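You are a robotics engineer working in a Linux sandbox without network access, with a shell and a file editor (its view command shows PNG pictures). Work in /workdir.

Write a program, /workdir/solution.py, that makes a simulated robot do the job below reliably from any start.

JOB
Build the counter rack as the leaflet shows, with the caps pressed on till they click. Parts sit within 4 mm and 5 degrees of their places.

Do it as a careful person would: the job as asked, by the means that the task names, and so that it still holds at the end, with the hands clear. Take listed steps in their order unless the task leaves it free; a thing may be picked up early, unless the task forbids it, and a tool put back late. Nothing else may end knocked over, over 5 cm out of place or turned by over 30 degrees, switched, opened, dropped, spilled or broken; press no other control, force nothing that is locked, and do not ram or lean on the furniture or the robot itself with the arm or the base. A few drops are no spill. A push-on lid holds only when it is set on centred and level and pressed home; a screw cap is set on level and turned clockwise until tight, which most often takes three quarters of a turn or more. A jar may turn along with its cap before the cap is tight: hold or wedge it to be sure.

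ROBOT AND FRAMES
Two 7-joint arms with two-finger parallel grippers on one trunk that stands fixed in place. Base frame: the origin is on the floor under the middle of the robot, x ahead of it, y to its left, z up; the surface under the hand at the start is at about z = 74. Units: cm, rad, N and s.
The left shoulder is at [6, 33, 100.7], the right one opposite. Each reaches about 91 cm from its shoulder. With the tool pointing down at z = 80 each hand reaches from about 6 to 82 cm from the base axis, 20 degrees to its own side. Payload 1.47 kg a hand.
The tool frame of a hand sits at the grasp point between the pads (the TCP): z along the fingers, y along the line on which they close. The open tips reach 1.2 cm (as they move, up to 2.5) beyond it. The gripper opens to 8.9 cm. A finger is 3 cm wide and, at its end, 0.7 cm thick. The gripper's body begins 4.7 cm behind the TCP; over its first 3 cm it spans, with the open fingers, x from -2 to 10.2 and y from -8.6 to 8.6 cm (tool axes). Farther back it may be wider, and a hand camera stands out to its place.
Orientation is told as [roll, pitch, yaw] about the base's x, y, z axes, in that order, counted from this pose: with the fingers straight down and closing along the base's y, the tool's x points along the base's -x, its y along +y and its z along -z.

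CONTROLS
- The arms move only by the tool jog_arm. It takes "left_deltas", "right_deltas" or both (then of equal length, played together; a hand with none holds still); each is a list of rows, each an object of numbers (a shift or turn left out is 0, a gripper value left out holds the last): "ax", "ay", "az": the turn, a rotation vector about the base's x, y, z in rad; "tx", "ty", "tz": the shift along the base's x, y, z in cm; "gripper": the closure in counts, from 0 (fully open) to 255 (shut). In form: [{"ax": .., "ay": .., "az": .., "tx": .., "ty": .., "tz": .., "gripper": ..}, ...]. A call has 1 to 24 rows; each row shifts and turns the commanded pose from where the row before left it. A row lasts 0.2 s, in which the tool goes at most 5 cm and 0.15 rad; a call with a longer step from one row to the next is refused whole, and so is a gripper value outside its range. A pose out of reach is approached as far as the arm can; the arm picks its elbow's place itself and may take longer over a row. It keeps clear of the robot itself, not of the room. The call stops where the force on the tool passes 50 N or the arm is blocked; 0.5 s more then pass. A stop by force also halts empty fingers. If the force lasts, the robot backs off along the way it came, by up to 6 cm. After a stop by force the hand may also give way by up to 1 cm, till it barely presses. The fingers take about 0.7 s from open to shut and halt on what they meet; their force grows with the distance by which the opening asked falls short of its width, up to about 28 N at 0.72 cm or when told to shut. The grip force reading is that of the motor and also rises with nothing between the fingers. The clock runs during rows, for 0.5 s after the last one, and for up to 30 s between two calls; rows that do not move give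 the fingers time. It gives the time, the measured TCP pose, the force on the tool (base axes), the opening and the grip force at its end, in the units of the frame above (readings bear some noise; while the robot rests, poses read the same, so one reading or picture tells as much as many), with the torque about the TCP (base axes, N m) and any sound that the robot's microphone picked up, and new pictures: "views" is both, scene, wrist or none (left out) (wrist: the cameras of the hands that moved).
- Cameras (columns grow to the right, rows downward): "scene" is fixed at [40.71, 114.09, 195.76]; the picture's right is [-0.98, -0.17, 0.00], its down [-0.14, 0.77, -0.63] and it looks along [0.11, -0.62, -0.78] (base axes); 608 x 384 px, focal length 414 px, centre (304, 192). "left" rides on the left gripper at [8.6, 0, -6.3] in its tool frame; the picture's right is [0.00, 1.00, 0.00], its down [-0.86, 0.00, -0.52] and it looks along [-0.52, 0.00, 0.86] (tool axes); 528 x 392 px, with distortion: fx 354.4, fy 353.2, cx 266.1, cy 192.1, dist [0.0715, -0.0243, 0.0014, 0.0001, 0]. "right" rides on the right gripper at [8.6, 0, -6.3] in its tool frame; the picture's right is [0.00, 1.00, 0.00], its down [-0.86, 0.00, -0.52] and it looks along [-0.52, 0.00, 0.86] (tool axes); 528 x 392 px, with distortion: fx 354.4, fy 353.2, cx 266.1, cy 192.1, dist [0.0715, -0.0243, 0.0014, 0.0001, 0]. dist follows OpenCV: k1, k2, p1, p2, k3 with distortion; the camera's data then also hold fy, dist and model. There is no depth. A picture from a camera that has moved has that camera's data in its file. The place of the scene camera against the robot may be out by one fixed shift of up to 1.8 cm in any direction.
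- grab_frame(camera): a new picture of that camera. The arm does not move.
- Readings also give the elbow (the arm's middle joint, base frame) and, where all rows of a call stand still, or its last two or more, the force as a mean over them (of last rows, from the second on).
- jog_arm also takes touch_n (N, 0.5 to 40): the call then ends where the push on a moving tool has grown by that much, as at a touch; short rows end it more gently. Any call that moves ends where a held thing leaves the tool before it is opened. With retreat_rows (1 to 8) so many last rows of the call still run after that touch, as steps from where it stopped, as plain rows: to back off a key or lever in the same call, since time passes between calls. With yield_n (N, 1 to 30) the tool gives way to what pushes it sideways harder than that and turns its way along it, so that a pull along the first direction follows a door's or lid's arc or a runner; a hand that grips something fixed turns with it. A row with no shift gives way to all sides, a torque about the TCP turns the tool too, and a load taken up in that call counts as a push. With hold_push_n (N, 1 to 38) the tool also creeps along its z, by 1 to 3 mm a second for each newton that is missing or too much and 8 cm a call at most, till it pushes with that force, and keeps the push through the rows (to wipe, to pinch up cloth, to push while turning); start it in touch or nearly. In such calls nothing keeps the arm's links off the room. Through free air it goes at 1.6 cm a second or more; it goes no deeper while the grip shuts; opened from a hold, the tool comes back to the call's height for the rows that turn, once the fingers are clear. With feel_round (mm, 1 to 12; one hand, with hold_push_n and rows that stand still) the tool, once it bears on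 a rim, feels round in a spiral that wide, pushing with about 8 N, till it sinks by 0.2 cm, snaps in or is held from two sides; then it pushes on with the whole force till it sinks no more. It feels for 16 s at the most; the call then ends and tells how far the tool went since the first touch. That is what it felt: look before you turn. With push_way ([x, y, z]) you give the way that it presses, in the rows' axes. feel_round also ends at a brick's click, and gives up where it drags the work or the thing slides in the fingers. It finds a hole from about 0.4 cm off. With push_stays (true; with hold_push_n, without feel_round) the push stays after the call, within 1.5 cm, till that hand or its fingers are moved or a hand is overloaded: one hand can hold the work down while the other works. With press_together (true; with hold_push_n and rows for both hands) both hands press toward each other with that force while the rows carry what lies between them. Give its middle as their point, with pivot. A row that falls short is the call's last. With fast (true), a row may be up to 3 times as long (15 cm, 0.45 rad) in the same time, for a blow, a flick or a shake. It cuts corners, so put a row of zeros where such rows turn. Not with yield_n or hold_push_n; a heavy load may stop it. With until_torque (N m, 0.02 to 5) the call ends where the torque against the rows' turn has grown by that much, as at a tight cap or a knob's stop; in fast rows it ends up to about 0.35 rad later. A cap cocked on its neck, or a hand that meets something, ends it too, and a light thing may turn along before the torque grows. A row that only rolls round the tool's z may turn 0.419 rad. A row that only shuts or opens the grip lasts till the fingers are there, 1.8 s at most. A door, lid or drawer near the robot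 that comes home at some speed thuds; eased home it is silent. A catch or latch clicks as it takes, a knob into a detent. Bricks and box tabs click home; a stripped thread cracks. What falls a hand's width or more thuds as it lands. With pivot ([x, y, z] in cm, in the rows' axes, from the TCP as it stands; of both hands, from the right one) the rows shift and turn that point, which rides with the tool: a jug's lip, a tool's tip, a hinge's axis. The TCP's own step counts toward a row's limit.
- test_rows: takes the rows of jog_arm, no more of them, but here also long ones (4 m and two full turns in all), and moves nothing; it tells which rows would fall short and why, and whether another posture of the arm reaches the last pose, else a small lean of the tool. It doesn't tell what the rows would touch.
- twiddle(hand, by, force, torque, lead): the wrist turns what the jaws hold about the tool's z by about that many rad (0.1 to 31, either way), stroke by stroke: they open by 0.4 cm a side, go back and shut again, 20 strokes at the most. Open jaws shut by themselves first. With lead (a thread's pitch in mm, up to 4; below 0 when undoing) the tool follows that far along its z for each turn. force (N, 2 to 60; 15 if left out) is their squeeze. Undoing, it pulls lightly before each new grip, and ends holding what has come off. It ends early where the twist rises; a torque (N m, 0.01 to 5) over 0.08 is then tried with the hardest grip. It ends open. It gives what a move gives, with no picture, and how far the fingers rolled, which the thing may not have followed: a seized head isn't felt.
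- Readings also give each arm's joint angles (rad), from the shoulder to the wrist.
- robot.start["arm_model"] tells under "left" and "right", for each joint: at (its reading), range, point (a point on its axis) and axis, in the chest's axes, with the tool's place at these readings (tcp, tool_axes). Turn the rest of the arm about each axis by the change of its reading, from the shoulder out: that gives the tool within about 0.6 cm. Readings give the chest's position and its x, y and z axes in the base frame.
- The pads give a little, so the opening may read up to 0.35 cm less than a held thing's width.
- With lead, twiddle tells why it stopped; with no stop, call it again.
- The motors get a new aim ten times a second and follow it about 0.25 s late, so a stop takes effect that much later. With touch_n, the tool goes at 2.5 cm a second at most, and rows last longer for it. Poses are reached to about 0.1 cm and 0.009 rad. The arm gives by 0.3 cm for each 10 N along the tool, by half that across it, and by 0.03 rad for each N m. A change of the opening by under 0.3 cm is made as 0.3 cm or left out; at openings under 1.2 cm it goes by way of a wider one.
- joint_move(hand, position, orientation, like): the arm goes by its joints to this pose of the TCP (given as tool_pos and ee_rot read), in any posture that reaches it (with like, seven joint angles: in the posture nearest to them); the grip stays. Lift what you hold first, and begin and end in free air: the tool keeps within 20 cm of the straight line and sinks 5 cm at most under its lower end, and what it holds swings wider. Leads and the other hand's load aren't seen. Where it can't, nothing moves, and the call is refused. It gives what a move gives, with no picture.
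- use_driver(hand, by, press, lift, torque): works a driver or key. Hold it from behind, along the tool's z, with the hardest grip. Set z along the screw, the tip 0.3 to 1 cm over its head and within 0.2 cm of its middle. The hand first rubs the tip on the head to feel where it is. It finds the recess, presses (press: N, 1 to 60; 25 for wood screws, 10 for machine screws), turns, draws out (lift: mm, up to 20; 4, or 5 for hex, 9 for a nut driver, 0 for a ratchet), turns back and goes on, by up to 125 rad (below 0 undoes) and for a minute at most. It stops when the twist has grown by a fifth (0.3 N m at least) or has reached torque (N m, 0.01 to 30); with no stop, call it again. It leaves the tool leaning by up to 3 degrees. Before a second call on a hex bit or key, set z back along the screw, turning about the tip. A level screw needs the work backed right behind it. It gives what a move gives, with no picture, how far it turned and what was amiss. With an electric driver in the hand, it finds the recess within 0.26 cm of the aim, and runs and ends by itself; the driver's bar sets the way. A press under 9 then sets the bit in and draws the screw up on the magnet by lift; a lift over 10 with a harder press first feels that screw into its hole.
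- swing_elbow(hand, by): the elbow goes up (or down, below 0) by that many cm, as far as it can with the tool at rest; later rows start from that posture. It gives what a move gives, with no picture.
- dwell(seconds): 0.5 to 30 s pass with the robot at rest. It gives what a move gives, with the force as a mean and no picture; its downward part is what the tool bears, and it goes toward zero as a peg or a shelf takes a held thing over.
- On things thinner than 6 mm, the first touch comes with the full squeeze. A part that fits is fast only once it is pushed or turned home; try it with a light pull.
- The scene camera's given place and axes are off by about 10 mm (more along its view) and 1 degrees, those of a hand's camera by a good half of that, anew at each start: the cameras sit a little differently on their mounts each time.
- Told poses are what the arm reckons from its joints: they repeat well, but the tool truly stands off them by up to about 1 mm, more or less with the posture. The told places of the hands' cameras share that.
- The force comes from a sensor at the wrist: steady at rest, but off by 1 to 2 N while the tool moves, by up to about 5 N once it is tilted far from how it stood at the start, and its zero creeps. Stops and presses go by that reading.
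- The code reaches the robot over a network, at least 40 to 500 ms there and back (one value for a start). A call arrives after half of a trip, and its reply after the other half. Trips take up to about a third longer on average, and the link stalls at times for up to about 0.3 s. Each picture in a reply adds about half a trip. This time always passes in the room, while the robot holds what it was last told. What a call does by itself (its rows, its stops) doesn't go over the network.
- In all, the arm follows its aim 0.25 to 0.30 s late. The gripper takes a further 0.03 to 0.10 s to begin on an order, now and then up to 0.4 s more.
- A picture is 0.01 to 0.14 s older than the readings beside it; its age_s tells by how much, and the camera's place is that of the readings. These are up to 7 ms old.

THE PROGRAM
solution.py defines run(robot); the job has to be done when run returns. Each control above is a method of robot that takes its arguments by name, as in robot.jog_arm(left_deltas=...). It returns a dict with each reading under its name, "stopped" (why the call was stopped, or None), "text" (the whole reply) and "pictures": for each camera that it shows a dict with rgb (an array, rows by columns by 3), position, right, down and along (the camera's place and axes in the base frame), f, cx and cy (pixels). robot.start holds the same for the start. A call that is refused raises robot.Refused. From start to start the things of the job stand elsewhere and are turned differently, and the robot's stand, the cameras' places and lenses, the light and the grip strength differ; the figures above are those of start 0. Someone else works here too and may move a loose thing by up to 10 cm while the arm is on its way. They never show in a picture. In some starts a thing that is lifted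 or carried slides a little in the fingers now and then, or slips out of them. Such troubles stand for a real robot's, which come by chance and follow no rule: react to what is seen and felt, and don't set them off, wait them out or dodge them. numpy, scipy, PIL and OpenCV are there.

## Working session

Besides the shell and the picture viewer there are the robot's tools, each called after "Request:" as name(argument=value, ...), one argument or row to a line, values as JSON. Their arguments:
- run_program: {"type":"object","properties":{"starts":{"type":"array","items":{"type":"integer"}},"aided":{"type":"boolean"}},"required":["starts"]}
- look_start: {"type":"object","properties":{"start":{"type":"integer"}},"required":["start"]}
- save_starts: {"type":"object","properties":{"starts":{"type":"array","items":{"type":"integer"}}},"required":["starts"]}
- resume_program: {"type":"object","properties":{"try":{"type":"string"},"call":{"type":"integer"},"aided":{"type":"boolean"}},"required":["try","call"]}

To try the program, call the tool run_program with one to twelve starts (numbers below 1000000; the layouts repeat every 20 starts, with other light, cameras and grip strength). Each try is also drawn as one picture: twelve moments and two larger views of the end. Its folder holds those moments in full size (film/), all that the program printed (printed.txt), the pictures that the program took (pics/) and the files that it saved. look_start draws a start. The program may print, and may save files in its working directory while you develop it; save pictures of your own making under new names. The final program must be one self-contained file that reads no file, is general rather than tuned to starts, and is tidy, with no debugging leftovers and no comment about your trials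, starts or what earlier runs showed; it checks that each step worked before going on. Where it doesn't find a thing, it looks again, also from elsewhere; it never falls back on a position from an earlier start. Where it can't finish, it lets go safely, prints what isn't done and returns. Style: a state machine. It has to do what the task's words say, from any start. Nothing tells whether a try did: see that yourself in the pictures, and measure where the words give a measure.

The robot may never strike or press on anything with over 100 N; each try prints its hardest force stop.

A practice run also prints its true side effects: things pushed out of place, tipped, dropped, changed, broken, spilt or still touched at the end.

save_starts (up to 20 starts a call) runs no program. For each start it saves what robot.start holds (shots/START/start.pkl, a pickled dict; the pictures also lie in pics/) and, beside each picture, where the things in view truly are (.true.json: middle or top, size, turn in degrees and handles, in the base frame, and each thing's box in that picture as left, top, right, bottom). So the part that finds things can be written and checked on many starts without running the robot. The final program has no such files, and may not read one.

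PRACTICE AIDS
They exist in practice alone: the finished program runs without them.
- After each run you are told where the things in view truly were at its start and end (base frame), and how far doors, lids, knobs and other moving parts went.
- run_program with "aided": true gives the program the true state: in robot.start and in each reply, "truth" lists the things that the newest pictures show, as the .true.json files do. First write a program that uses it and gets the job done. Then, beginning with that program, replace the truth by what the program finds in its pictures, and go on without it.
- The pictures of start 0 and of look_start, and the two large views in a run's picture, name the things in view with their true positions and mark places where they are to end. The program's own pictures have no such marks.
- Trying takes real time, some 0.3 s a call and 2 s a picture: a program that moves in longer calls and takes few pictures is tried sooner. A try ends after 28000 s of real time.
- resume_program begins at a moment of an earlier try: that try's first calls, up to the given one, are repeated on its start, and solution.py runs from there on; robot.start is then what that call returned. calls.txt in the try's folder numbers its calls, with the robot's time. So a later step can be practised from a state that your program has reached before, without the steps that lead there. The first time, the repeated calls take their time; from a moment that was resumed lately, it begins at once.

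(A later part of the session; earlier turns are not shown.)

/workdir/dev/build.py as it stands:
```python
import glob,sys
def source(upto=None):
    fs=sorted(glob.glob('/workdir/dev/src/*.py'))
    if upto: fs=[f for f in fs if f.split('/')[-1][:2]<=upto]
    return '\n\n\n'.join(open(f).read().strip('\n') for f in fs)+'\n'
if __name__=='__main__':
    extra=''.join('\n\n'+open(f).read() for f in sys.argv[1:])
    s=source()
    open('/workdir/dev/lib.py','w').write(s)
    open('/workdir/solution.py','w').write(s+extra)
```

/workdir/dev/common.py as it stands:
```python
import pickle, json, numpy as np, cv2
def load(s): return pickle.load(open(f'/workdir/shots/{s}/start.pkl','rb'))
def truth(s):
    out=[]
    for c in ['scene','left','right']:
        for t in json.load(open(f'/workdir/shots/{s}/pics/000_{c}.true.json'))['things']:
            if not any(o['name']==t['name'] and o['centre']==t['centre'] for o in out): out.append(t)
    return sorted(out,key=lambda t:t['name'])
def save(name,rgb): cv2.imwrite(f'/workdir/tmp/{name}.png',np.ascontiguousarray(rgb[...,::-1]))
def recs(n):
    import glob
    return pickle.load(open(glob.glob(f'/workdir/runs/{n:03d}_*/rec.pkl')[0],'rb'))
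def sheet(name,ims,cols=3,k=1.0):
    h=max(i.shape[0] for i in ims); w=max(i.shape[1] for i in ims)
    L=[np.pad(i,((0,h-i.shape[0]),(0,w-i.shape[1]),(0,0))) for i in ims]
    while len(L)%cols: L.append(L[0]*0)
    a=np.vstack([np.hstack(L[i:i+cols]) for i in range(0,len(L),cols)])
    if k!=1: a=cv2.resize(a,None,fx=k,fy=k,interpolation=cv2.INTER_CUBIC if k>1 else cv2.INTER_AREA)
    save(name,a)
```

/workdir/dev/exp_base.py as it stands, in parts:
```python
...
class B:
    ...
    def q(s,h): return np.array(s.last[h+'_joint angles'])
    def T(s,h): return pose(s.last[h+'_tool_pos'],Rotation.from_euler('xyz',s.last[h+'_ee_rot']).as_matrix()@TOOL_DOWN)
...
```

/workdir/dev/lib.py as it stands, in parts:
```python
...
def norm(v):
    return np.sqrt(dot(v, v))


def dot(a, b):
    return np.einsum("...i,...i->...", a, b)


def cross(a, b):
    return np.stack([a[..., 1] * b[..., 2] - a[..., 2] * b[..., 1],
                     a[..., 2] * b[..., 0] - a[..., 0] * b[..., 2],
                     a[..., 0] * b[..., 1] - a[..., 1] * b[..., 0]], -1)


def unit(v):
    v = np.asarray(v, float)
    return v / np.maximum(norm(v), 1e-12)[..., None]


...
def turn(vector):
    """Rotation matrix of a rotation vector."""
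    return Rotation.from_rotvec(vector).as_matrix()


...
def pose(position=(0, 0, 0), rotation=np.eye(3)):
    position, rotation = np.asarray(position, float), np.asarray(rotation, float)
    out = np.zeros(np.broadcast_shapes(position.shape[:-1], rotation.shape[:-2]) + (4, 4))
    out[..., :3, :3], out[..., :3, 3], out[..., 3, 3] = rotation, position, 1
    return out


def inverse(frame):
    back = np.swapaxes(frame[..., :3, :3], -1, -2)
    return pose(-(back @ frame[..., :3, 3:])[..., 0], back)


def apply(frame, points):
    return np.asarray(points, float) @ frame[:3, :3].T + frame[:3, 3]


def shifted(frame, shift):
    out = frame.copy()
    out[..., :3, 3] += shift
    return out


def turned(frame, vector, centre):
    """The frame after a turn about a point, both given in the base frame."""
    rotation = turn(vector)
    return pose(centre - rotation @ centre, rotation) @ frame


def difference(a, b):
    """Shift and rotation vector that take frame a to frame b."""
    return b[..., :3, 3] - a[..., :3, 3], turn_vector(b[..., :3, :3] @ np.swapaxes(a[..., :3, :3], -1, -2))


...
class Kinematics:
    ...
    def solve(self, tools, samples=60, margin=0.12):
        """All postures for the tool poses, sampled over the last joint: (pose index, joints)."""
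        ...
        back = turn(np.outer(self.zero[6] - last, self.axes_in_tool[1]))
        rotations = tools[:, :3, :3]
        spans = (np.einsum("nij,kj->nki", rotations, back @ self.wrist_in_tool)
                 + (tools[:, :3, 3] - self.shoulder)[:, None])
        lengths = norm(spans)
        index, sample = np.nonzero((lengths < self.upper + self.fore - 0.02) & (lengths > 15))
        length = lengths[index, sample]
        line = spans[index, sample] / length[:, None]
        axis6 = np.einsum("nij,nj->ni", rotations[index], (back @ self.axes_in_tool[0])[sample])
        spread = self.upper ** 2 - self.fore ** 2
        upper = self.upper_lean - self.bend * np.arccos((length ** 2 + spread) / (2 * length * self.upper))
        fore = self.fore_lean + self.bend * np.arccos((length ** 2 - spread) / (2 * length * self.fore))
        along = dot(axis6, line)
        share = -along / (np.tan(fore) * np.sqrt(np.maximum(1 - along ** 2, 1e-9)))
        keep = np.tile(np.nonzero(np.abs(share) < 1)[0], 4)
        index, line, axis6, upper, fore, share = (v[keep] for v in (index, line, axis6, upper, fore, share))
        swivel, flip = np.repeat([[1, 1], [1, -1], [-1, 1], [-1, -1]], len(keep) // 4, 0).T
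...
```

View /workdir/tmp/a.png

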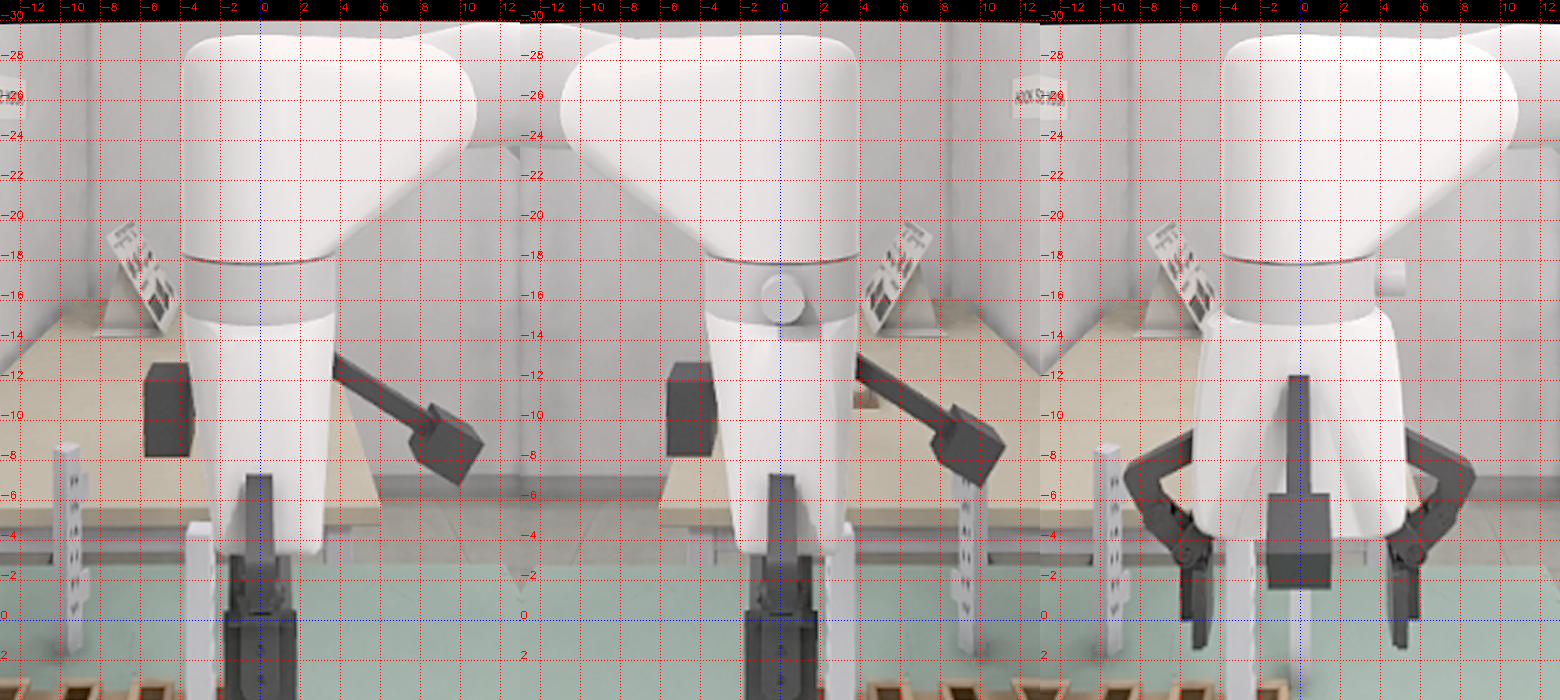

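View /workdir/tmp/b.png

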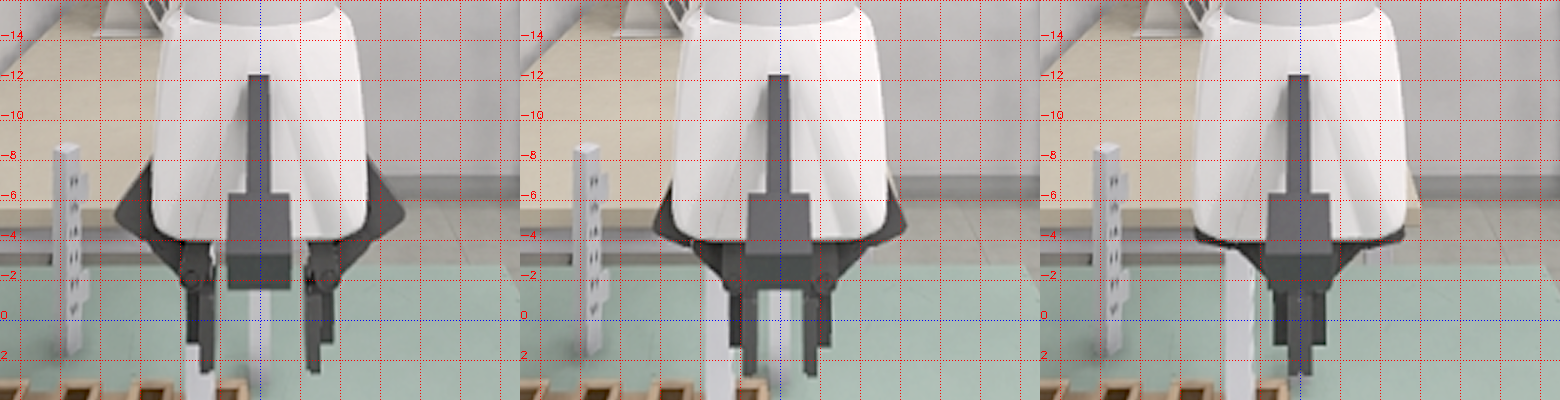

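```bash
cd /workdir; python3 -c "
import sys; sys.path.insert(0,'dev')
from common import *
R=recs(4)
g=lambda im,e=0.6:(255*(im/255)**e).astype(np.uint8)
c=lambda i,w=85:cv2.resize(g(R[i]['pic']['rgb'][192-w:192+w,266-w:266+w]),(510,510),interpolation=cv2.INTER_CUBIC)
sheet('a',[c(8),c(10),c(4),c(15),c(16),c(18)],3)
"
```

```text
(no output)
```

View /workdir/tmp/a.png

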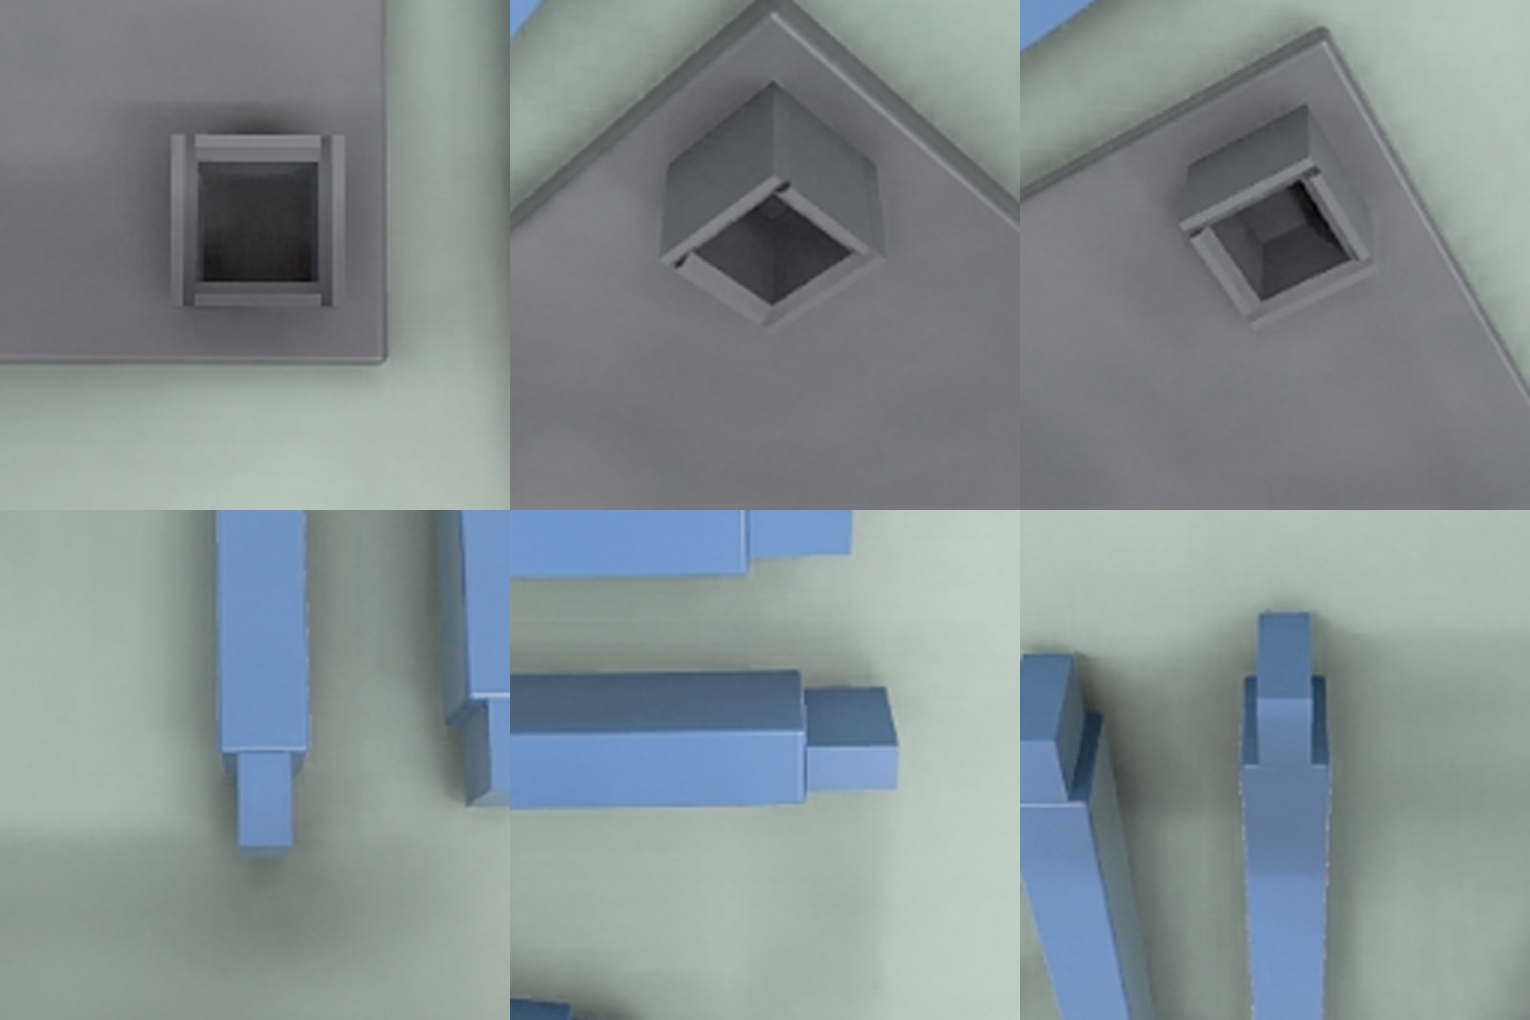

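```bash
cd /workdir; cat > dev/src/30_parts.py <<'E'
# --------------------------------------------------------------------------------------
# The parts, as unions of boxes
# --------------------------------------------------------------------------------------

TABLE = 74.0
GREEN, BLUE, DARK, LIGHT, WOOD = range(5)
CORNERS = np.array(list(itertools.product((-1.0, 1.0), repeat=3)))


def span(x, y, z):
    """A box from its extent along each axis: a (low, high) pair, or a width about zero."""
    return [(-v / 2, v / 2) if np.isscalar(v) else (min(v), max(v)) for v in (x, y, z)]


def walls(outer, inner, z, centre=(0.0, 0.0)):
    """Four boxes round a rectangular opening."""
    (ox, oy), (ix, iy) = np.broadcast_to(outer, 2) / 2, np.broadcast_to(inner, 2) / 2
    boxes = [span((s * ix, s * ox), 2 * oy, z) for s in (-1, 1)] + [span(2 * ix, (s * iy, s * oy), z) for s in (-1, 1)]
    return list(np.array(boxes) + np.array([*centre, 0.0])[:, None])


class Shape:
    """Boxes to look at, coarser boxes to keep clear of, and sample points on the edges."""

    def __init__(self, name, colour, boxes, hull=None, bevel=0.0, marks=(), symmetry=((0, 0, 0),)):
        self.name, self.colour, self.bevel = name, colour, bevel
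        self.boxes = np.array(boxes, float)
        self.hull = self.boxes if hull is None else np.array(hull, float)
        self.bounds = np.stack([self.boxes[:, :, 0].min(0), self.boxes[:, :, 1].max(0)], -1)
        self.middle = self.bounds.mean(1)
        self.corners = (self.hull.mean(2)[:, None] + CORNERS * np.diff(self.hull)[:, None, :, 0] / 2).reshape(-1, 3)
        self.symmetry = [turned(pose(), np.array(v, float), self.middle) for v in symmetry]
        self.marks = np.array(marks, float).reshape(-1, 2, 3)
        self.points, self.normals, self.owner = self.edge_samples()
        self.tangents = cross(self.normals[:, 0], self.normals[:, 1])

    def contains(self, points):
        inside = (points[:, None] > self.boxes[..., 0]) & (points[:, None] < self.boxes[..., 1])
        return inside.all(2).any(1)

    def edge_samples(self):
        """Points on the outward edges of the union, with the normals of the two faces there."""
        points, normals, owner = [], [], []
        for (number, box), axis, sides in itertools.product(enumerate(self.boxes), range(3), np.ndindex(2, 2)):
            length = box[axis, 1] - box[axis, 0]
            if length < 0.45:
                continue
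            count = int(np.clip(round(2.2 * math.sqrt(length) + 0.3 * length), 2, 18))
            line, faces = np.empty((count, 3)), np.zeros((2, 3))
            line[:, axis] = box[axis, 0] + length * (np.arange(count) + 0.5) / count
            for k, side in enumerate(sides):
                other = (axis + 1 + k) % 3
                line[:, other], faces[k, other] = box[other, side], 2 * side - 1
            probes = [faces[0] + faces[1], faces[0] - faces[1], faces[1] - faces[0]]
            line = line[~np.any([self.contains(line + 0.02 * probe) for probe in probes], 0)]
            points.extend(line)
            normals.extend([faces] * len(line))
            owner.extend([number] * len(line))
        return np.array(points), np.array(normals), np.array(owner)


HALF_TURNS = ((0, 0, 0), (0, 0, math.pi))

PLATE, SOCKET_TOP = 0.8, 3.8
SOCKETS = [(x, y) for x in (-13.5, 13.5) for y in (-6.5, 6.5)]
PLINTH = Shape(
    "plinth", DARK,
    [span(32, 18, (0, PLATE))]
    + [b for s in SOCKETS for b in walls(3.05, 2.2, (PLATE, 3.55), s) + walls(3.05, 2.6, (3.55, SOCKET_TOP), s)],
    hull=[span(32, 18, (0, PLATE))] + [span((x - 1.55, x + 1.55), (y - 1.55, y + 1.55), (PLATE, SOCKET_TOP))
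                                       for x, y in SOCKETS],
    symmetry=HALF_TURNS)

POST, POST_HEIGHT = 2.0, 21.5
POCKETS = ((4.5, 7.5), (15.0, 18.0))
UPRIGHT = Shape(
    "upright", LIGHT,
    [span(POST, POST, (0, POST_HEIGHT))]
    + [b for low, high in POCKETS for b in (span((1, 2.4), (0.5, 0.8), (low, high)),
                                            span((1, 2.4), (-0.8, -0.5), (low, high)),
                                            span((1, 2.4), 1.0, (low, low + 0.3)))],
    hull=[span(POST, POST, (0, POST_HEIGHT))] + [span((1, 2.4), 1.6, pocket) for pocket in POCKETS])

BEAM = Shape(
    "beam", BLUE,
    [span(21.8, 1.4, 2.2), span((10.9, 12.4), 0.86, 1.8), span((-12.4, -10.9), 0.86, 1.8)],
    symmetry=HALF_TURNS + ((math.pi, 0, 0), (0, math.pi, 0)))

DECK = Shape(
    "deck", LIGHT,
    [span(21.6, 14.4, (0.8, 1.1))] + walls((21.6, 14.4), (21.0, 13.8), (1.1, 2.8)),
    symmetry=HALF_TURNS)

CAP = Shape("cap", DARK, [span(2.7, 2.7, (0, 1.8))], symmetry=[(0, 0, k * math.pi / 2) for k in range(4)])

HOLDER = Shape(
    "holder", WOOD,
    [span(7, 25, (0, 0.8))] + [b for y in (-9, -3, 3, 9) for b in walls(4, 2.4, (0.8, 3), (0, y))],
    hull=[span(7, 25, (0, 0.8)), span(4, 22, (0.8, 3))],
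    symmetry=HALF_TURNS)
E
cat > dev/src/40_camera.py <<'E'
# --------------------------------------------------------------------------------------
# Pictures
# --------------------------------------------------------------------------------------

class View:
    """One picture of a hand camera. The camera's mounting error is applied as it is learnt."""

    def __init__(self, picture, mounting):
        axes = np.stack([picture["right"], picture["down"], picture["along"]], 1)
        self.told = pose(picture["position"], Rotation.from_matrix(axes).as_matrix())
        self.mounting = mounting
        self.focal = np.array([picture["f"], picture.get("fy", picture["f"])])
        self.centre = np.array([picture["cx"], picture["cy"]]) - 0.5
        self.distortion = np.array(picture.get("dist", np.zeros(5)), float)
        self.rgb = np.asarray(picture["rgb"])[..., :3]
        self.size = np.array(self.rgb.shape[1::-1])

    @property
    def frame(self):
        return self.told @ self.mounting

    def project(self, points):
        """Pixel places of points; points behind or far beside the camera land outside the picture."""
        local = apply(inverse(self.frame), points)
        depth = np.maximum(local[..., 2], 0.5)
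        x, y = np.clip(local[..., 0] / depth, -1.2, 1.2), np.clip(local[..., 1] / depth, -1.2, 1.2)
        k1, k2, p1, p2, k3 = self.distortion
        r2 = x * x + y * y
        bounded = np.minimum(r2, 1.2)
        gain = 1 + bounded * (k1 + bounded * (k2 + bounded * k3))
        pixels = np.stack([x * gain + 2 * p1 * x * y + p2 * (r2 + 2 * x * x),
                           y * gain + 2 * p2 * x * y + p1 * (r2 + 2 * y * y)], -1) * self.focal + self.centre
        return np.where(local[..., 2:] > 0.5, pixels, -1000.0)

    def holds(self, pixels, margin=2):
        return ((pixels > margin) & (pixels < self.size - 1 - margin)).all(-1)
E
cat >> dev/common.py <<'E'
def true_parts(T):
    """(shape, frame) from truth list; lying uprights are skipped"""
    import lib as L
    out=[]
    for t in T:
        sh={'rack upright':L.UPRIGHT,'rack beam':L.BEAM,'rack deck':L.DECK,'upright cap':L.CAP,'rack plinth':L.PLINTH,'upright holder':L.HOLDER}.get(t['name'])
        if sh is None or t['tilt']>3: continue
        R=L.turn(L.Z*t['yaw']*L.DEG)
        out.append((sh,L.pose(np.array(t['centre'])-R@sh.middle,R)))
    return out
E
python3 dev/build.py; cat > tmp/t3.py <<'E'
import sys,time; sys.path.insert(0,'/workdir/dev')
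from common import *; from lib import *
np.set_printoptions(precision=2,suppress=True,linewidth=200)
pts={}
for s in range(20):
    d=load(s); P=true_parts(truth(s))
    for h in ['left','right']:
        v=View(d['pictures'][h],np.eye(4)); lab=np.zeros(v.rgb.shape[:2],np.uint8)
        tb=v.project(np.array([[34,-60,74],[34,60,74],[85,60,74],[85,-60,74.]]))
        lab[:]=1
        names={'beam':2,'plinth':3,'cap':4,'upright':5,'deck':6,'holder':7}
        for sh,F in sorted(P,key=lambda p:p[0].name=='upright'):
            for b in sh.hull:
                c=v.project(apply(F,b.mean(1)+CORNERS*np.diff(b)[:,0]/2)); cv2.fillConvexPoly(lab,cv2.convexHull(c.astype(np.int32)),names[sh.name])
        lab[255:]=0
        im=np.log(cv2.GaussianBlur(v.rgb.astype(np.float32),(0,0),0.8)+8)
        f=np.stack([im[...,1]-im[...,0],im[...,1]-im[...,2],im.mean(2)],-1)
        ref=np.median(f[lab==1],0)
        if s<20 and h=='left': print(s,ref,end=' | ')
        for k in range(1,8):
            m=cv2.erode((lab==k).astype(np.uint8),np.ones((9,9)))>0
            x=(f[m]-ref); pts.setdefault(k,[]).append(x[::max(1,len(x)//400)])
print()
col={1:(0,200,0),2:(0,0,255),3:(0,0,0),4:(120,0,120),5:(255,0,0),6:(255,150,0),7:(150,100,0)}
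A=np.full((600,1500,3),255,np.uint8)
for k in [2,3,4,6,5,7,1]:
    x=np.vstack(pts[k]); print(k,np.percentile(x,[2,16,50,84,98],axis=0).T.ravel())
    for p in x[::2]:
        cv2.circle(A,(int(450+p[0]*600),int(220-p[1]*400)),0,col[k])
        cv2.circle(A,(int(1200+(p[0]+p[1])*400),int(220-p[2]*250)),0,col[k])
save('a',A)
E
python3 tmp/t3.py
```

```text
0 [0.13 0.13 4.96] | 1 [0.14 0.1  4.99] | 2 [0.12 0.16 4.87] | 3 [0.14 0.12 4.89] | 4 [0.1  0.18 4.77] | 5 [0.16 0.12 4.91] | 6 [0.18 0.1  5.11] | 7 [0.16 0.07 5.01] | 8 [0.14 0.16 4.96] | 9 [0.12 0.19 4.84] | 10 [0.15 0.15 4.87] | 11 [0.15 0.13 5.  ] | 12 [0.03 0.22 5.03] | 13 [0.12 0.19 4.92] | 14 [0.1  0.19 4.82] | 15 [0.16 0.15 4.91] | 16 [0.14 0.15 4.8 ] | 17 [0.17 0.14 4.81] | 18 [0.15 0.15 4.89] | 19 [0.1  0.19 5.03] | 
2 [ 0.01  0.18  0.26  0.31  0.35 -0.55 -0.53 -0.49 -0.38 -0.04 -1.22 -0.87 -0.38 -0.26 -0.15]
3 [-0.15 -0.14 -0.13 -0.1   0.   -0.18 -0.16 -0.14 -0.13 -0.01 -1.4  -0.84 -0.6  -0.52 -0.39]
4 [-0.16 -0.15 -0.13 -0.04  0.01 -0.14 -0.12 -0.11 -0.04  0.01 -1.51 -1.04 -0.83 -0.71 -0.22]
6 [-0.12 -0.11 -0.1  -0.07  0.01 -0.14 -0.13 -0.12 -0.1   0.   -0.77 -0.01  0.28  0.4   0.57]
5 [-0.23 -0.14 -0.12 -0.09 -0.   -0.15 -0.13 -0.11 -0.09  0.01 -0.75 -0.16  0.07  0.24  0.44]
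7 [-0.49 -0.43 -0.4  -0.36 -0.05  0.03  0.19  0.23  0.28  0.35 -1.29 -0.78 -0.43 -0.17  0.02]
1 [-0.17 -0.01 -0.    0.01  0.02 -0.1  -0.01  0.    0.01  0.03 -0.59 -0.11  0.    0.09  0.2 ]
```

View /workdir/tmp/a.png

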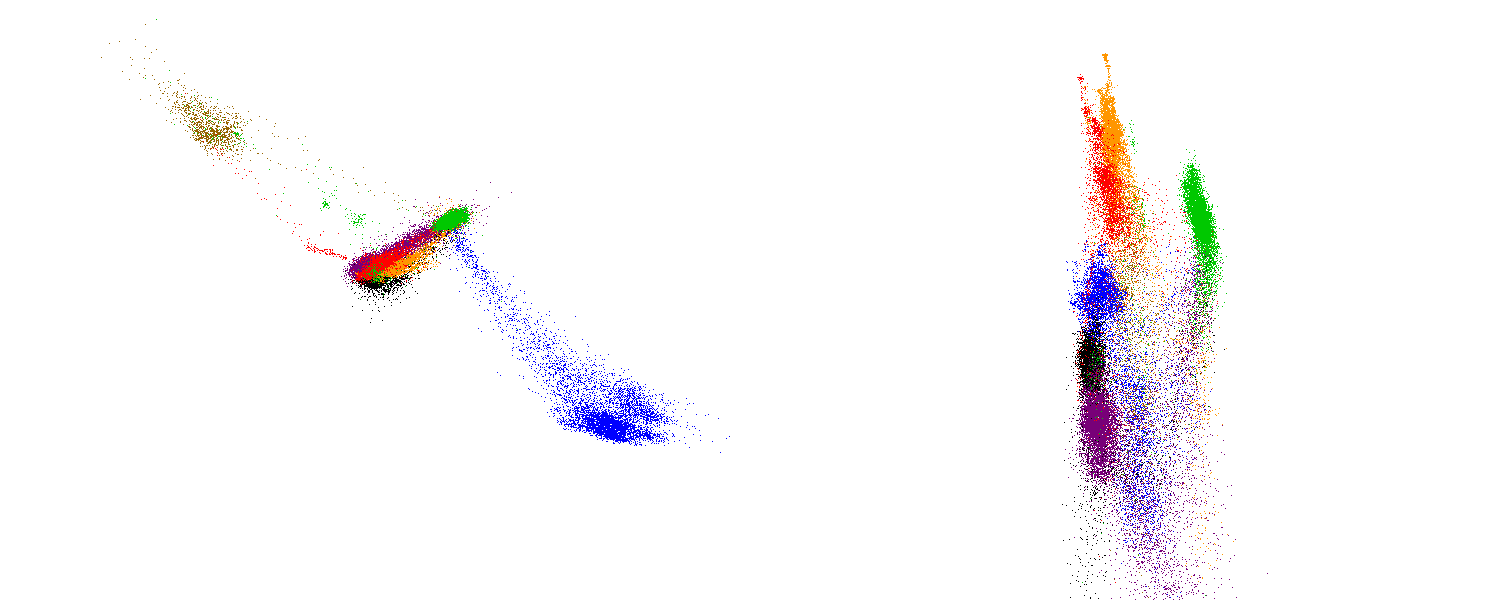

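```bash
cd /workdir; cat > dev/src/35_hand.py <<'E'
# --------------------------------------------------------------------------------------
# The hand, as boxes in the tool frame
# --------------------------------------------------------------------------------------

FULL_OPENING = 8.89
CAMERA = pose((8.6, 0, -6.3), np.stack([Y, cross(unit((-0.5175, 0, 0.8557)), Y), unit((-0.5175, 0, 0.8557))], 1))
PALM = np.array([span((-2.4, 2.8), 10.5, (-8.0, -4.6)), span((-3.8, 3.8), 10.5, (-18.0, -8.0)),
                 span((-5.9, -3.3), 3.6, (-13.2, -8.3)), span((7.3, 11.2), 2.8, (-10.9, -6.2)),
                 span((3.6, 7.6), 1.2, (-13.5, -9.3))])


def tip_reach(opening):
    """How far the finger tips stand beyond the grasp point."""
    return math.sqrt(5.5 ** 2 - (opening / 2 - 0.9) ** 2) - 3.0


def finger_boxes(opening, widest=None):
    """Tips, fingers and knuckles, over the whole travel between two openings."""
    widest = opening if widest is None else widest
    inner, outer = opening / 2, widest / 2
    far, near = tip_reach(opening), tip_reach(widest)
    elbow = 0.65 * widest / FULL_OPENING
    pieces = [(2.0, 0.72, (near - 0.8, far)), (2.9, 0.72, (near - 1.5, far - 0.7)),
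              (3.2, 1.45, (near - 4.2, far - 1.4)), (2.9, 2.7, (near - 5.6, far - 3.9)),
              (2.0, 5.2 - 1.3 * elbow, (near - 7.6 - 4.6 * elbow, far - 5.3))]
    return np.array([span(width, (s * inner, s * (outer + thick)), z) for width, thick, z in pieces for s in (-1, 1)])
E
cat > dev/src/40_camera.py <<'E'
# --------------------------------------------------------------------------------------
# Pictures
# --------------------------------------------------------------------------------------

def ramp(value, low, high):
    return np.clip((value - low) / (high - low), 0, 1)


def sample(image, pixels):
    """Bilinear look-up at pixel places given as rows by columns by 2."""
    return cv2.remap(image, np.asarray(pixels, np.float32), None, cv2.INTER_LINEAR, borderMode=cv2.BORDER_REPLICATE)


def sample_any(image, pixels):
    flat = pixels.reshape(-1, 2)
    padded = np.zeros((-(-len(flat) // 256) * 256 + 256, 2), np.float32)
    padded[:len(flat)] = flat
    values = sample(image, padded.reshape(-1, 256, 2))
    return values.reshape((-1,) + image.shape[2:])[:len(flat)].reshape(pixels.shape[:-1] + image.shape[2:])


class Camera:
    """What has been learnt about one hand camera: its mounting error and how it shows the table."""

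    def __init__(self):
        self.mounting = pose()
        self.table_tone = np.array([0.14, 0.0, 4.9])

    def classify(self, rgb):
        """For each pixel, how much it looks green, blue, dark, light and wooden."""
        logs = np.log(cv2.GaussianBlur(rgb.astype(np.float32), (0, 0), 0.7) + 8)
        red, green, blue = cv2.split(logs)
        tone = cv2.merge([green - (red + blue) / 2, (blue - red) / 2, (red + green + blue) / 3])
        coarse = cv2.blur(tone, (5, 5))[::4, ::4].reshape(-1, 3)
        table = coarse[(coarse[:, 0] > 0.085) & (np.abs(coarse[:, 1]) < 0.16) & (coarse[:, 2] > 3.9)]
        if len(table) > 0.04 * len(coarse):
            self.table_tone = np.array([*np.median(table[:, :2], 0), np.percentile(table[:, 2], 55)])
        greenness, blueness, brightness = cv2.split(tone - self.table_tone.astype(np.float32))
        blue, wood = ramp(blueness, 0.12, 0.24), ramp(-blueness, 0.12, 0.22)
        green = (1 - blue - wood) * ramp(greenness / self.table_tone[0], -0.6, -0.3)
        plain = 1 - blue - wood - green
        light = plain * ramp(brightness, -0.48, -0.28)
        return [layer.astype(np.float32) for layer in (green, blue, plain - light, light, wood)]


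def pierces(start, ends, boxes):
    """Whether the lines from one start to the ends pass through any of the boxes."""
    rays = ends - start
    rays = np.where(np.abs(rays) < 1e-9, 1e-9, rays)[:, None]
    a, b = (boxes[:, :, 0] - start) / rays, (boxes[:, :, 1] - start) / rays
    enter, leave = np.minimum(a, b).max(2), np.maximum(a, b).min(2)
    return ((enter < leave) & (enter < 1) & (leave > 0)).any(1)


class Lens:
    """The geometry of a picture: where it was taken and how points project into it."""

    def __init__(self, told, focal, centre, distortion, size, camera, blockers=()):
        self.told, self.focal, self.centre, self.distortion, self.size = told, focal, centre, distortion, size
        self.camera, self.blockers = camera, list(blockers)

    @property
    def frame(self):
        return self.told @ self.camera.mounting

    def project(self, points):
        """Pixel places of points; points behind or far beside the camera land outside the picture."""
        local = apply(inverse(self.frame), points)
        depth = np.maximum(local[..., 2], 0.5)
        x, y = np.clip(local[..., 0] / depth, -3, 3), np.clip(local[..., 1] / depth, -3, 3)
        k1, k2, p1, p2, k3 = self.distortion
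        r2 = np.minimum(x * x + y * y, 1.2)
        gain = 1 + r2 * (k1 + r2 * (k2 + r2 * k3))
        pixels = np.stack([x * gain + 2 * p1 * x * y + p2 * (r2 + 2 * x * x),
                           y * gain + 2 * p2 * x * y + p1 * (r2 + 2 * y * y)], -1) * self.focal + self.centre
        return np.where(local[..., 2:] > 0.5, pixels, -5000.0)

    def holds(self, pixels, margin=2):
        return ((pixels > margin) & (pixels < self.size - 1 - margin)).all(-1)

    def unblocked(self, points, blockers=()):
        """Whether each point is in plain sight; a blocker is a frame with boxes in it."""
        eye = self.frame[:3, 3]
        free = np.ones(len(points), bool)
        if not len(points):
            return free
        middle = points.mean(0)
        ray, spread = middle - eye, norm(points - middle).max()
        for frame, boxes in [*self.blockers, *blockers]:
            low, high = boxes[:, :, 0].min(0), boxes[:, :, 1].max(0)
            offset = apply(frame, (low + high) / 2) - eye
            if norm(offset - np.clip(offset @ ray / (ray @ ray), 0, 1) * ray) < spread + norm(high - low) / 2:
                back = inverse(frame)
                free[free] = ~pierces(apply(back, eye), apply(back, points[free]), boxes)
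        return free


class View(Lens):
    """A picture with its colour classes."""

    def __init__(self, picture, camera, blockers=()):
        axes = np.stack([picture["right"], picture["down"], picture["along"]], 1)
        self.rgb = np.ascontiguousarray(np.asarray(picture["rgb"])[..., :3], np.float32)
        super().__init__(pose(picture["position"], Rotation.from_matrix(axes).as_matrix()),
                         np.array([picture["f"], picture.get("fy", picture["f"])]),
                         np.array([picture["cx"], picture["cy"]]) - 0.5,
                         np.array(picture.get("dist", np.zeros(5)), float),
                         np.array(self.rgb.shape[1::-1]), camera, blockers)
        self.classes = camera.classify(self.rgb)
E
cat > dev/src/45_fit.py <<'E'
# --------------------------------------------------------------------------------------
# Fitting a part's edges to pictures
# --------------------------------------------------------------------------------------

Trace = namedtuple("Trace", "index points slopes offsets weights outline")
Fit = namedtuple("Fit", "frame support count spread")

COLOUR_AXES = np.array([[0.33, 0.34, 0.33], [-1.0, 2.0, -1.0], [-0.6, 0.0, 0.6]], np.float32).T
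PROFILE_STEP = 0.5
CANDIDATES = 4


def visible_edges(lens, shape, frame, blockers):
    """The edge samples that a camera sees: their numbers, places, outward ways and outline flags."""
    points, normals = apply(frame, shape.points), shape.normals @ frame[:3, :3].T
    rays = unit(lens.frame[:3, 3] - points)
    facing = dot(normals, rays[:, None])
    index = np.nonzero((facing.max(1) > 0.1) & lens.holds(lens.project(points), 4))[0]
    points, normals, rays, facing = points[index], normals[index], rays[index], facing[index]
    corner = normals.sum(1)
    free = lens.unblocked(points + 0.03 * corner, [(frame, shape.boxes), *blockers])
    outline = facing.min(1) < 0.0
    outward = unit(cross(cross(normals[:, 0], normals[:, 1]), rays))
    outward *= np.where(dot(outward, corner) < 0, -1, 1)[:, None]
    bulge = np.where(outline[:, None], outward, corner / math.sqrt(2))
    points = points + shape.bevel * (bulge - corner)
    return index[free], points[free], outward[free], outline[free]


def trace(view, shape, frame, blockers, reach):
    """Looks across each visible edge of the model for edges in the picture, up to reach pixels off."""
    index, points, outward, outline = visible_edges(view, shape, frame, blockers)
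    if not len(index):
        return None
    pixels = view.project(points)
    gradients = (view.project(points[:, None] + 0.01 * np.eye(3)) - pixels[:, None]) / 0.01
    along = unit(np.einsum("ni,nij->nj", shape.tangents[index] @ frame[:3, :3].T, gradients))
    across = along[:, ::-1] * (1, -1)
    slopes = np.einsum("nij,nj->ni", gradients, across)
    sign = np.where(dot(slopes, outward) < 0, -1, 1)[:, None]
    across, slopes = across * sign, slopes * sign

    steps = np.arange(-reach - 2, reach + 2.01, PROFILE_STEP)
    line = pixels[:, None] + steps[:, None] * across[:, None]
    profile = sum(sample(view.rgb, line + shift * along[:, None]) for shift in (-1.6, -0.5, 0.5, 1.6)) / 4 @ COLOUR_AXES
    profile[..., 1:] = cv2.blur(np.ascontiguousarray(profile[..., 1:]), (3, 1)) * 0.6
    change = norm(profile[:, 4:] + profile[:, 3:-1] - profile[:, 1:-3] - profile[:, :-4])
    level = profile[:, 2:-2, 0] + 25
    before, peak, after = change[:, :-2], change[:, 1:-1], change[:, 2:]
    contrast = np.where((peak > before) & (peak >= after) & view.holds(line[:, 3:-3], 1), peak / level[:, 1:-1], 0)
    best = np.argsort(-contrast, 1)[:, :CANDIDATES]
    before, peak, after, contrast = (np.take_along_axis(v, best, 1) for v in (before, peak, after, contrast))
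    offsets = steps[3:-3][best] + PROFILE_STEP * np.clip((after - before) / (4 * peak - 2 * (before + after) + 1e-6), -1, 1)

    own = view.classes[shape.colour]
    inner, outer = (sample(own, pixels[:, None] + (offsets + side)[..., None] * across[:, None]) for side in (-1.6, 1.8))
    likeness = np.where(outline[:, None], (0.15 + 0.85 * inner) * (1 - 0.35 * outer), 0.08 + 0.62 * inner * outer)
    weights = contrast ** 2 / (contrast ** 2 + 0.11 ** 2) * likeness
    return Trace(index, points, slopes, offsets, weights, outline)


def motion_slopes(found, centre):
    """Pixels of edge shift for each unit of shift of the part and of turn about the centre."""
    return np.hstack([found.slopes, cross(found.points - centre, found.slopes)])


def associate(offsets, weights, predicted, blur):
    """Soft choice among the picture's edges: for each sample its weight, aim and degree of match."""
    match = weights * np.exp(-0.5 * ((offsets - predicted[..., None]) / blur) ** 2)
    total = match.sum(-1)
    return total / (total + 0.12), (match * offsets).sum(-1) / (total + 1e-12), match.max(-1)


def moved(frame, step, centre):
    return shifted(turned(frame, step[3:], centre), step[:3])


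def on_table(shift, spin):
    """The ways in which a thing that rests on a level surface can be off."""
    return np.diag([shift, shift, 0, 0, 0, spin])[:, [0, 1, 5]]


def any_way(shift, spin):
    return np.diag([shift] * 3 + [spin] * 3)


def fit_pose(views, shape, frame, freedom, blockers=(), reaches=(8, 3), centre=None, starts=24):
    """Moves the model onto the pictures' edges.

    The columns of freedom are the ways in which the pose may be off, each as long as is to be
    expected. The result tells how well the edges match and what uncertainty is left.
    """
    centre = apply(frame, shape.middle) if centre is None else centre
    random = np.random.default_rng(0)
    size = freedom.shape[1]
    state, result = np.zeros(size), Fit(frame, 0.0, 0, freedom)
    for number, reach in enumerate(reaches):
        now = moved(frame, freedom @ state, centre)
        found = [t for t in (trace(view, shape, now, blockers, reach) for view in views) if t]
        if sum(len(t.index) for t in found) < 8:
            return Fit(now, 0.0, 0, freedom)
        slopes = np.vstack([motion_slopes(t, centre + (freedom @ state)[:3]) for t in found]) @ freedom
        offsets, weights = np.vstack([t.offsets for t in found]), np.vstack([t.weights for t in found])
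        products = (slopes[:, :, None] * slopes[:, None]).reshape(len(slopes), -1)
        steps = random.normal(size=(starts if number == 0 else max(1, starts // 4), size))
        steps *= np.minimum(1, 0.5 * reach / (np.abs(steps @ slopes.T).mean(1, keepdims=True) + 1e-9))
        steps[0] = 0
        for blur in np.geomspace(max(0.3 * reach, 0.9), 0.7, 9 if reach > 3 else 5):
            share, aim, _ = associate(offsets, weights, steps @ slopes.T, blur)
            share /= (1.5 * blur) ** 2
            information = (share @ products).reshape(-1, size, size) + np.eye(size)
            steps = np.linalg.solve(information, ((share * aim) @ slopes - state)[..., None])[..., 0]
        match = associate(offsets, weights, steps @ slopes.T, 0.8)[2]
        best = np.argmax(match.sum(1) - 0.4 * dot(steps + state, steps + state))
        state = state + steps[best]
        result = Fit(moved(frame, freedom @ state, centre), float(match[best].mean()), len(slopes),
                     freedom @ np.linalg.cholesky(np.linalg.inv(information[best])))
    return result


def calibrate(views, parts, reaches=(6, 3, 2, 2), scenery=()):
    """Refines the cameras' mountings and the resting parts' poses together.

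    Each picture also gets a small error of its own, since the arm's reckoning is not exact.
    """
    cameras = list({id(view.camera): view.camera for view in views}.values())
    mounting, wobble, resting = any_way(0.5, 0.012), any_way(0.05, 0.0012), on_table(1.0, 0.1)
    first_view, first_part = 6 * len(cameras), 6 * (len(cameras) + len(views))
    size = first_part + 3 * len(parts)
    for reach in reaches:
        blocks = []
        for (v, view), (p, part) in itertools.product(enumerate(views), enumerate(parts)):
            blockers = [other.blocker for other in [*parts, *scenery] if other is not part]
            found = trace(view, part.shape, part.frame, blockers, reach)
            if found:
                axes = view.frame[:3, :3]
                eye = -motion_slopes(found, view.frame[:3, 3]) @ np.kron(np.eye(2), axes)
                columns = np.r_[6 * cameras.index(view.camera) + np.arange(6), first_view + 6 * v + np.arange(6),
                                first_part + 3 * p + np.arange(3)]
                slopes = np.hstack([eye @ mounting, eye @ wobble, motion_slopes(found, part.centre) @ resting])
                blocks.append((columns, slopes, found))
        prior, step = np.zeros(size), np.zeros(size)
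        for c, camera in enumerate(cameras):
            prior[6 * c:6 * c + 6] = np.concatenate(difference(pose(), camera.mounting)) / np.diag(mounting)
        for blur in np.geomspace(max(0.4 * reach, 0.9), 0.7, 7):
            information, pull = np.eye(size), -prior
            for columns, slopes, found in blocks:
                share, aim, _ = associate(found.offsets, found.weights, slopes @ step[columns], blur)
                weighted = slopes.T * share / (1.5 * blur) ** 2
                information[np.ix_(columns, columns)] += weighted @ slopes
                pull[columns] += weighted @ aim
            step = np.linalg.solve(information, pull)
        for c, camera in enumerate(cameras):
            change = mounting @ step[6 * c:6 * c + 6]
            camera.mounting = camera.mounting @ pose(change[:3], turn(change[3:]))
        for p, part in enumerate(parts):
            part.frame = moved(part.frame, resting @ step[first_part + 3 * p:first_part + 3 * p + 3], part.centre)
    return step[first_view:first_part].reshape(-1, 6) @ wobble, np.sqrt(np.diag(np.linalg.inv(information)))[:first_view].reshape(-1, 6) @ mounting
E
cat >> dev/src/30_parts.py <<'E'


class Part:
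    """A thing in the room, where it is believed to be."""

    def __init__(self, shape, frame):
        self.shape, self.frame = shape, frame
        self.done = False

    @property
    def centre(self):
        return apply(self.frame, self.shape.middle)

    @property
    def blocker(self):
        return self.frame, self.shape.boxes if self.shape is DECK else self.shape.hull
E
cat >> dev/common.py <<'E'
def tool_of(state,h):
    import lib as L
    return L.pose(state[h+'_tool_pos'],L.Rotation.from_euler('xyz',state[h+'_ee_rot']).as_matrix()@L.TOOL_DOWN)
def view_of(r,cams):
    import lib as L
    h=r['h']; fb=L.finger_boxes(r['state'][h+'_opening'])[:8].copy(); fb[...,0]-=.1; fb[...,1]+=.1
    return L.View(r['pic'],cams[h],[(tool_of(r['state'],h),fb)])
def overlay(view,parts,k=2,gamma=0.7,crop=None):
    import lib as L
    im=cv2.resize((255*(view.rgb/255)**gamma).astype(np.uint8),None,fx=k,fy=k,interpolation=cv2.INTER_CUBIC)
    for p in parts:
        i,P,o,ol=L.visible_edges(view,p.shape,p.frame,[q.blocker for q in parts if q is not p])
        for (u,v),a in zip((view.project(P)+.5)*k-.5,ol):
            cv2.circle(im,(int(u*16),int(v*16)),16,(255,0,0) if a else (255,255,0),-1,cv2.LINE_AA,4)
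    if crop is not None:
        x0,y0,x1,y1=crop; im=im[int(y0*k):int(y1*k),int(x0*k):int(x1*k)]
    return im
def measure_faces(views,parts,shape,reach=3,blur=0.8):
    """offsets of each box face from the edge residuals"""
    import lib as L
    n=len(shape.boxes)*6; A=np.eye(n)*1e-2; b=np.zeros(n); D=[]
    for p in parts:
        if p.shape is not shape: continue
        for v in views:
            t=L.trace(v,shape,p.frame,[q.blocker for q in parts if q is not p],reach)
            if not t: continue
            J=np.zeros((len(t.index),n)); g=t.slopes@p.frame[:3,:3]
            for k in range(2):
                N=shape.normals[t.index,k]; ax=np.abs(N).argmax(1); side=(N.sum(1)>0).astype(int)
                J[np.arange(len(ax)),shape.owner[t.index]*6+ax*2+side]=g[np.arange(len(ax)),ax]
            D.append((J,t.offsets,t.weights))
    J,O,W=[np.vstack(x) for x in zip(*D)]; x=np.zeros(n)
    for bl in np.geomspace(reach/2,blur,10):
        s,a,_=L.associate(O,W,J@x,bl); H=(J.T*s)@J+np.eye(n)*10; x=np.linalg.solve(H,(J.T*s)@a)
    return shape.boxes+x.reshape(-1,3,2),np.sqrt(np.diag(np.linalg.inv(H))).reshape(-1,3,2)
E
python3 dev/build.py; cat > tmp/t4.py <<'E'
import sys,time; sys.path.insert(0,'/workdir/dev')
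from common import *; from lib import *
np.set_printoptions(precision=3,suppress=True,linewidth=200)
R=recs(4); cams={'left':Camera(),'right':Camera()}
t=time.time(); V=[view_of(r,cams) for r in R[:19]]; print(time.time()-t)
parts=[Part(*p) for p in true_parts(truth(7)) if p[1][1,3]<20]
c0=[p.frame.copy() for p in parts]
t=time.time(); w,s=calibrate(V,parts,(16,10,6,3,2,2)); print(time.time()-t)
print(np.concatenate(difference(pose(),cams['right'].mounting)),s); print(w)
for p,c in zip(parts,c0): print(p.shape.name,p.centre,np.concatenate(difference(c,p.frame))[[0,1,5]])
for sh in [PLINTH,BEAM,CAP,DECK]:
    b,s=measure_faces(V,parts,sh)
    print(sh.name)
    for x,y in zip(b,s):
        if y.min()<0.03: print(' ',x.ravel(),y.ravel())
sheet('a',[overlay(V[i],parts,1.5) for i in (4,12,13,16)],2)
E
python3 tmp/t4.py
```

```text
0.3215651512145996
1.9671614170074463
[-0.136  0.298  0.454 -0.011  0.001 -0.001] [[0.017 0.016 0.015 0.    0.001 0.001]]
[[ 0.023 -0.009  0.015 -0.    -0.     0.   ]
 [ 0.006 -0.014  0.01   0.001  0.    -0.   ]
 [-0.003  0.02   0.011 -0.001  0.    -0.   ]
 [ 0.036 -0.017 -0.009  0.     0.    -0.   ]
 [-0.015  0.017  0.024  0.001  0.001  0.   ]
 [-0.001 -0.021  0.022  0.     0.     0.   ]
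 [-0.006 -0.001  0.034 -0.    -0.     0.   ]
 [-0.019  0.002  0.028  0.    -0.001 -0.001]
 [ 0.005  0.018 -0.006 -0.    -0.     0.   ]
 [ 0.002 -0.017  0.033  0.001 -0.     0.   ]
 [ 0.013 -0.004 -0.03  -0.001 -0.     0.001]
 [-0.024 -0.046 -0.023 -0.    -0.001  0.001]
 [-0.014 -0.036  0.034  0.001  0.     0.   ]
 [ 0.018  0.034  0.021 -0.     0.001  0.   ]
 [-0.037  0.03  -0.008 -0.    -0.001  0.   ]
 [ 0.061  0.031 -0.019 -0.     0.001  0.   ]
 [ 0.01  -0.023 -0.11   0.     0.    -0.001]
 [-0.002  0.032  0.035  0.    -0.    -0.   ]
 [-0.054  0.008 -0.059  0.001  0.    -0.   ]]
beam [ 64.663 -29.65   75.1  ] [ 0.063 -0.25   0.003]
beam [ 68.057 -35.131  75.1  ] [ 0.057 -0.231  0.008]
beam [ 63.493 -41.087  75.1  ] [-0.007 -0.187 -0.   ]
beam [ 64.365 -44.991  75.1  ] [ 0.065 -0.291 -0.004]
deck [61.13  16.007 75.4  ] [0.23  0.207 0.002]
deck [ 61.836 -61.091  75.4  ] [ 0.436 -0.591  0.025]
plinth [ 66.141 -10.111  75.9  ] [ 0.141 -0.111 -0.001]
cap [85.216 -3.849 74.9  ] [ 0.016 -0.149 -0.005]
cap [52.899 -5.968 74.9  ] [-0.001 -0.168  0.002]
cap [ 35.779 -17.253  74.9  ] [-0.021 -0.153 -0.03 ]
cap [ 50.553 -22.263  74.9  ] [ 0.053 -0.163  0.001]
plinth
  [-15.816  16.08   -9.029   8.844   0.266   1.139] [0.025 0.005 0.006 0.014 0.023 0.014]
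  [12.174 12.327 -8.045 -5.114  0.8    3.232] [0.02  0.013 0.024 0.032 0.316 0.041]
  [14.642 15.049 -8.042 -5.133  0.8    3.577] [0.011 0.016 0.02  0.025 0.316 0.04 ]
  [12.4   14.6   -8.025 -7.613  0.8    3.55 ] [0.316 0.316 0.316 0.01  0.316 0.034]
  [12.4   14.6   -5.546 -4.975  0.8    3.573] [0.316 0.316 0.012 0.316 0.316 0.035]
  [12.16  12.161 -8.025 -4.975  3.55   3.805] [0.01  0.01  0.316 0.316 0.316 0.024]
  [14.839 15.06  -8.025 -4.975  3.55   3.833] [0.009 0.009 0.316 0.316 0.316 0.022]
  [12.2   14.8   -8.037 -7.808  3.55   3.815] [0.316 0.316 0.01  0.01  0.316 0.025]
  [12.2   14.8   -5.129 -5.126  3.55   3.762] [0.316 0.316 0.011 0.011 0.316 0.025]
  [12.164 12.591  4.994  7.888  0.8    3.595] [0.016 0.016 0.031 0.11  0.316 0.051]
  [14.644 15.062  5.004  7.893  0.8    3.582] [0.015 0.013 0.032 0.049 0.316 0.051]
  [12.16  12.163  4.975  8.025  3.55   3.789] [0.013 0.013 0.316 0.316 0.316 0.03 ]
  [14.846 15.058  4.975  8.025  3.55   3.825] [0.012 0.011 0.316 0.316 0.316 0.03 ]
  [12.2   14.8    5.001  5.239  3.55   3.775] [0.316 0.316 0.019 0.02  0.316 0.027]
  [12.2   14.8    7.697  7.879  3.55   3.795] [0.316 0.316 0.028 0.028 0.316 0.04 ]
beam
  [-10.938  11.004  -0.663   0.674  -1.042   1.104] [0.004 0.016 0.003 0.003 0.009 0.005]
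  [10.9   12.436 -0.42   0.381 -0.92   1.114] [0.316 0.026 0.015 0.013 0.044 0.021]
  [-12.376 -10.9    -0.371   0.421  -0.904   1.126] [0.005 0.316 0.006 0.005 0.014 0.009]
cap
  [-1.298  1.317 -1.299  1.346 -0.029  1.736] [0.007 0.007 0.007 0.008 0.018 0.011]
deck
  [-10.894 -10.697  -7.266   7.2     1.1     3.043] [0.016 0.032 0.046 0.316 0.316 0.053]
  [10.392 10.689 -7.182  7.2    1.1    3.017] [0.028 0.027 0.082 0.316 0.316 0.047]
```

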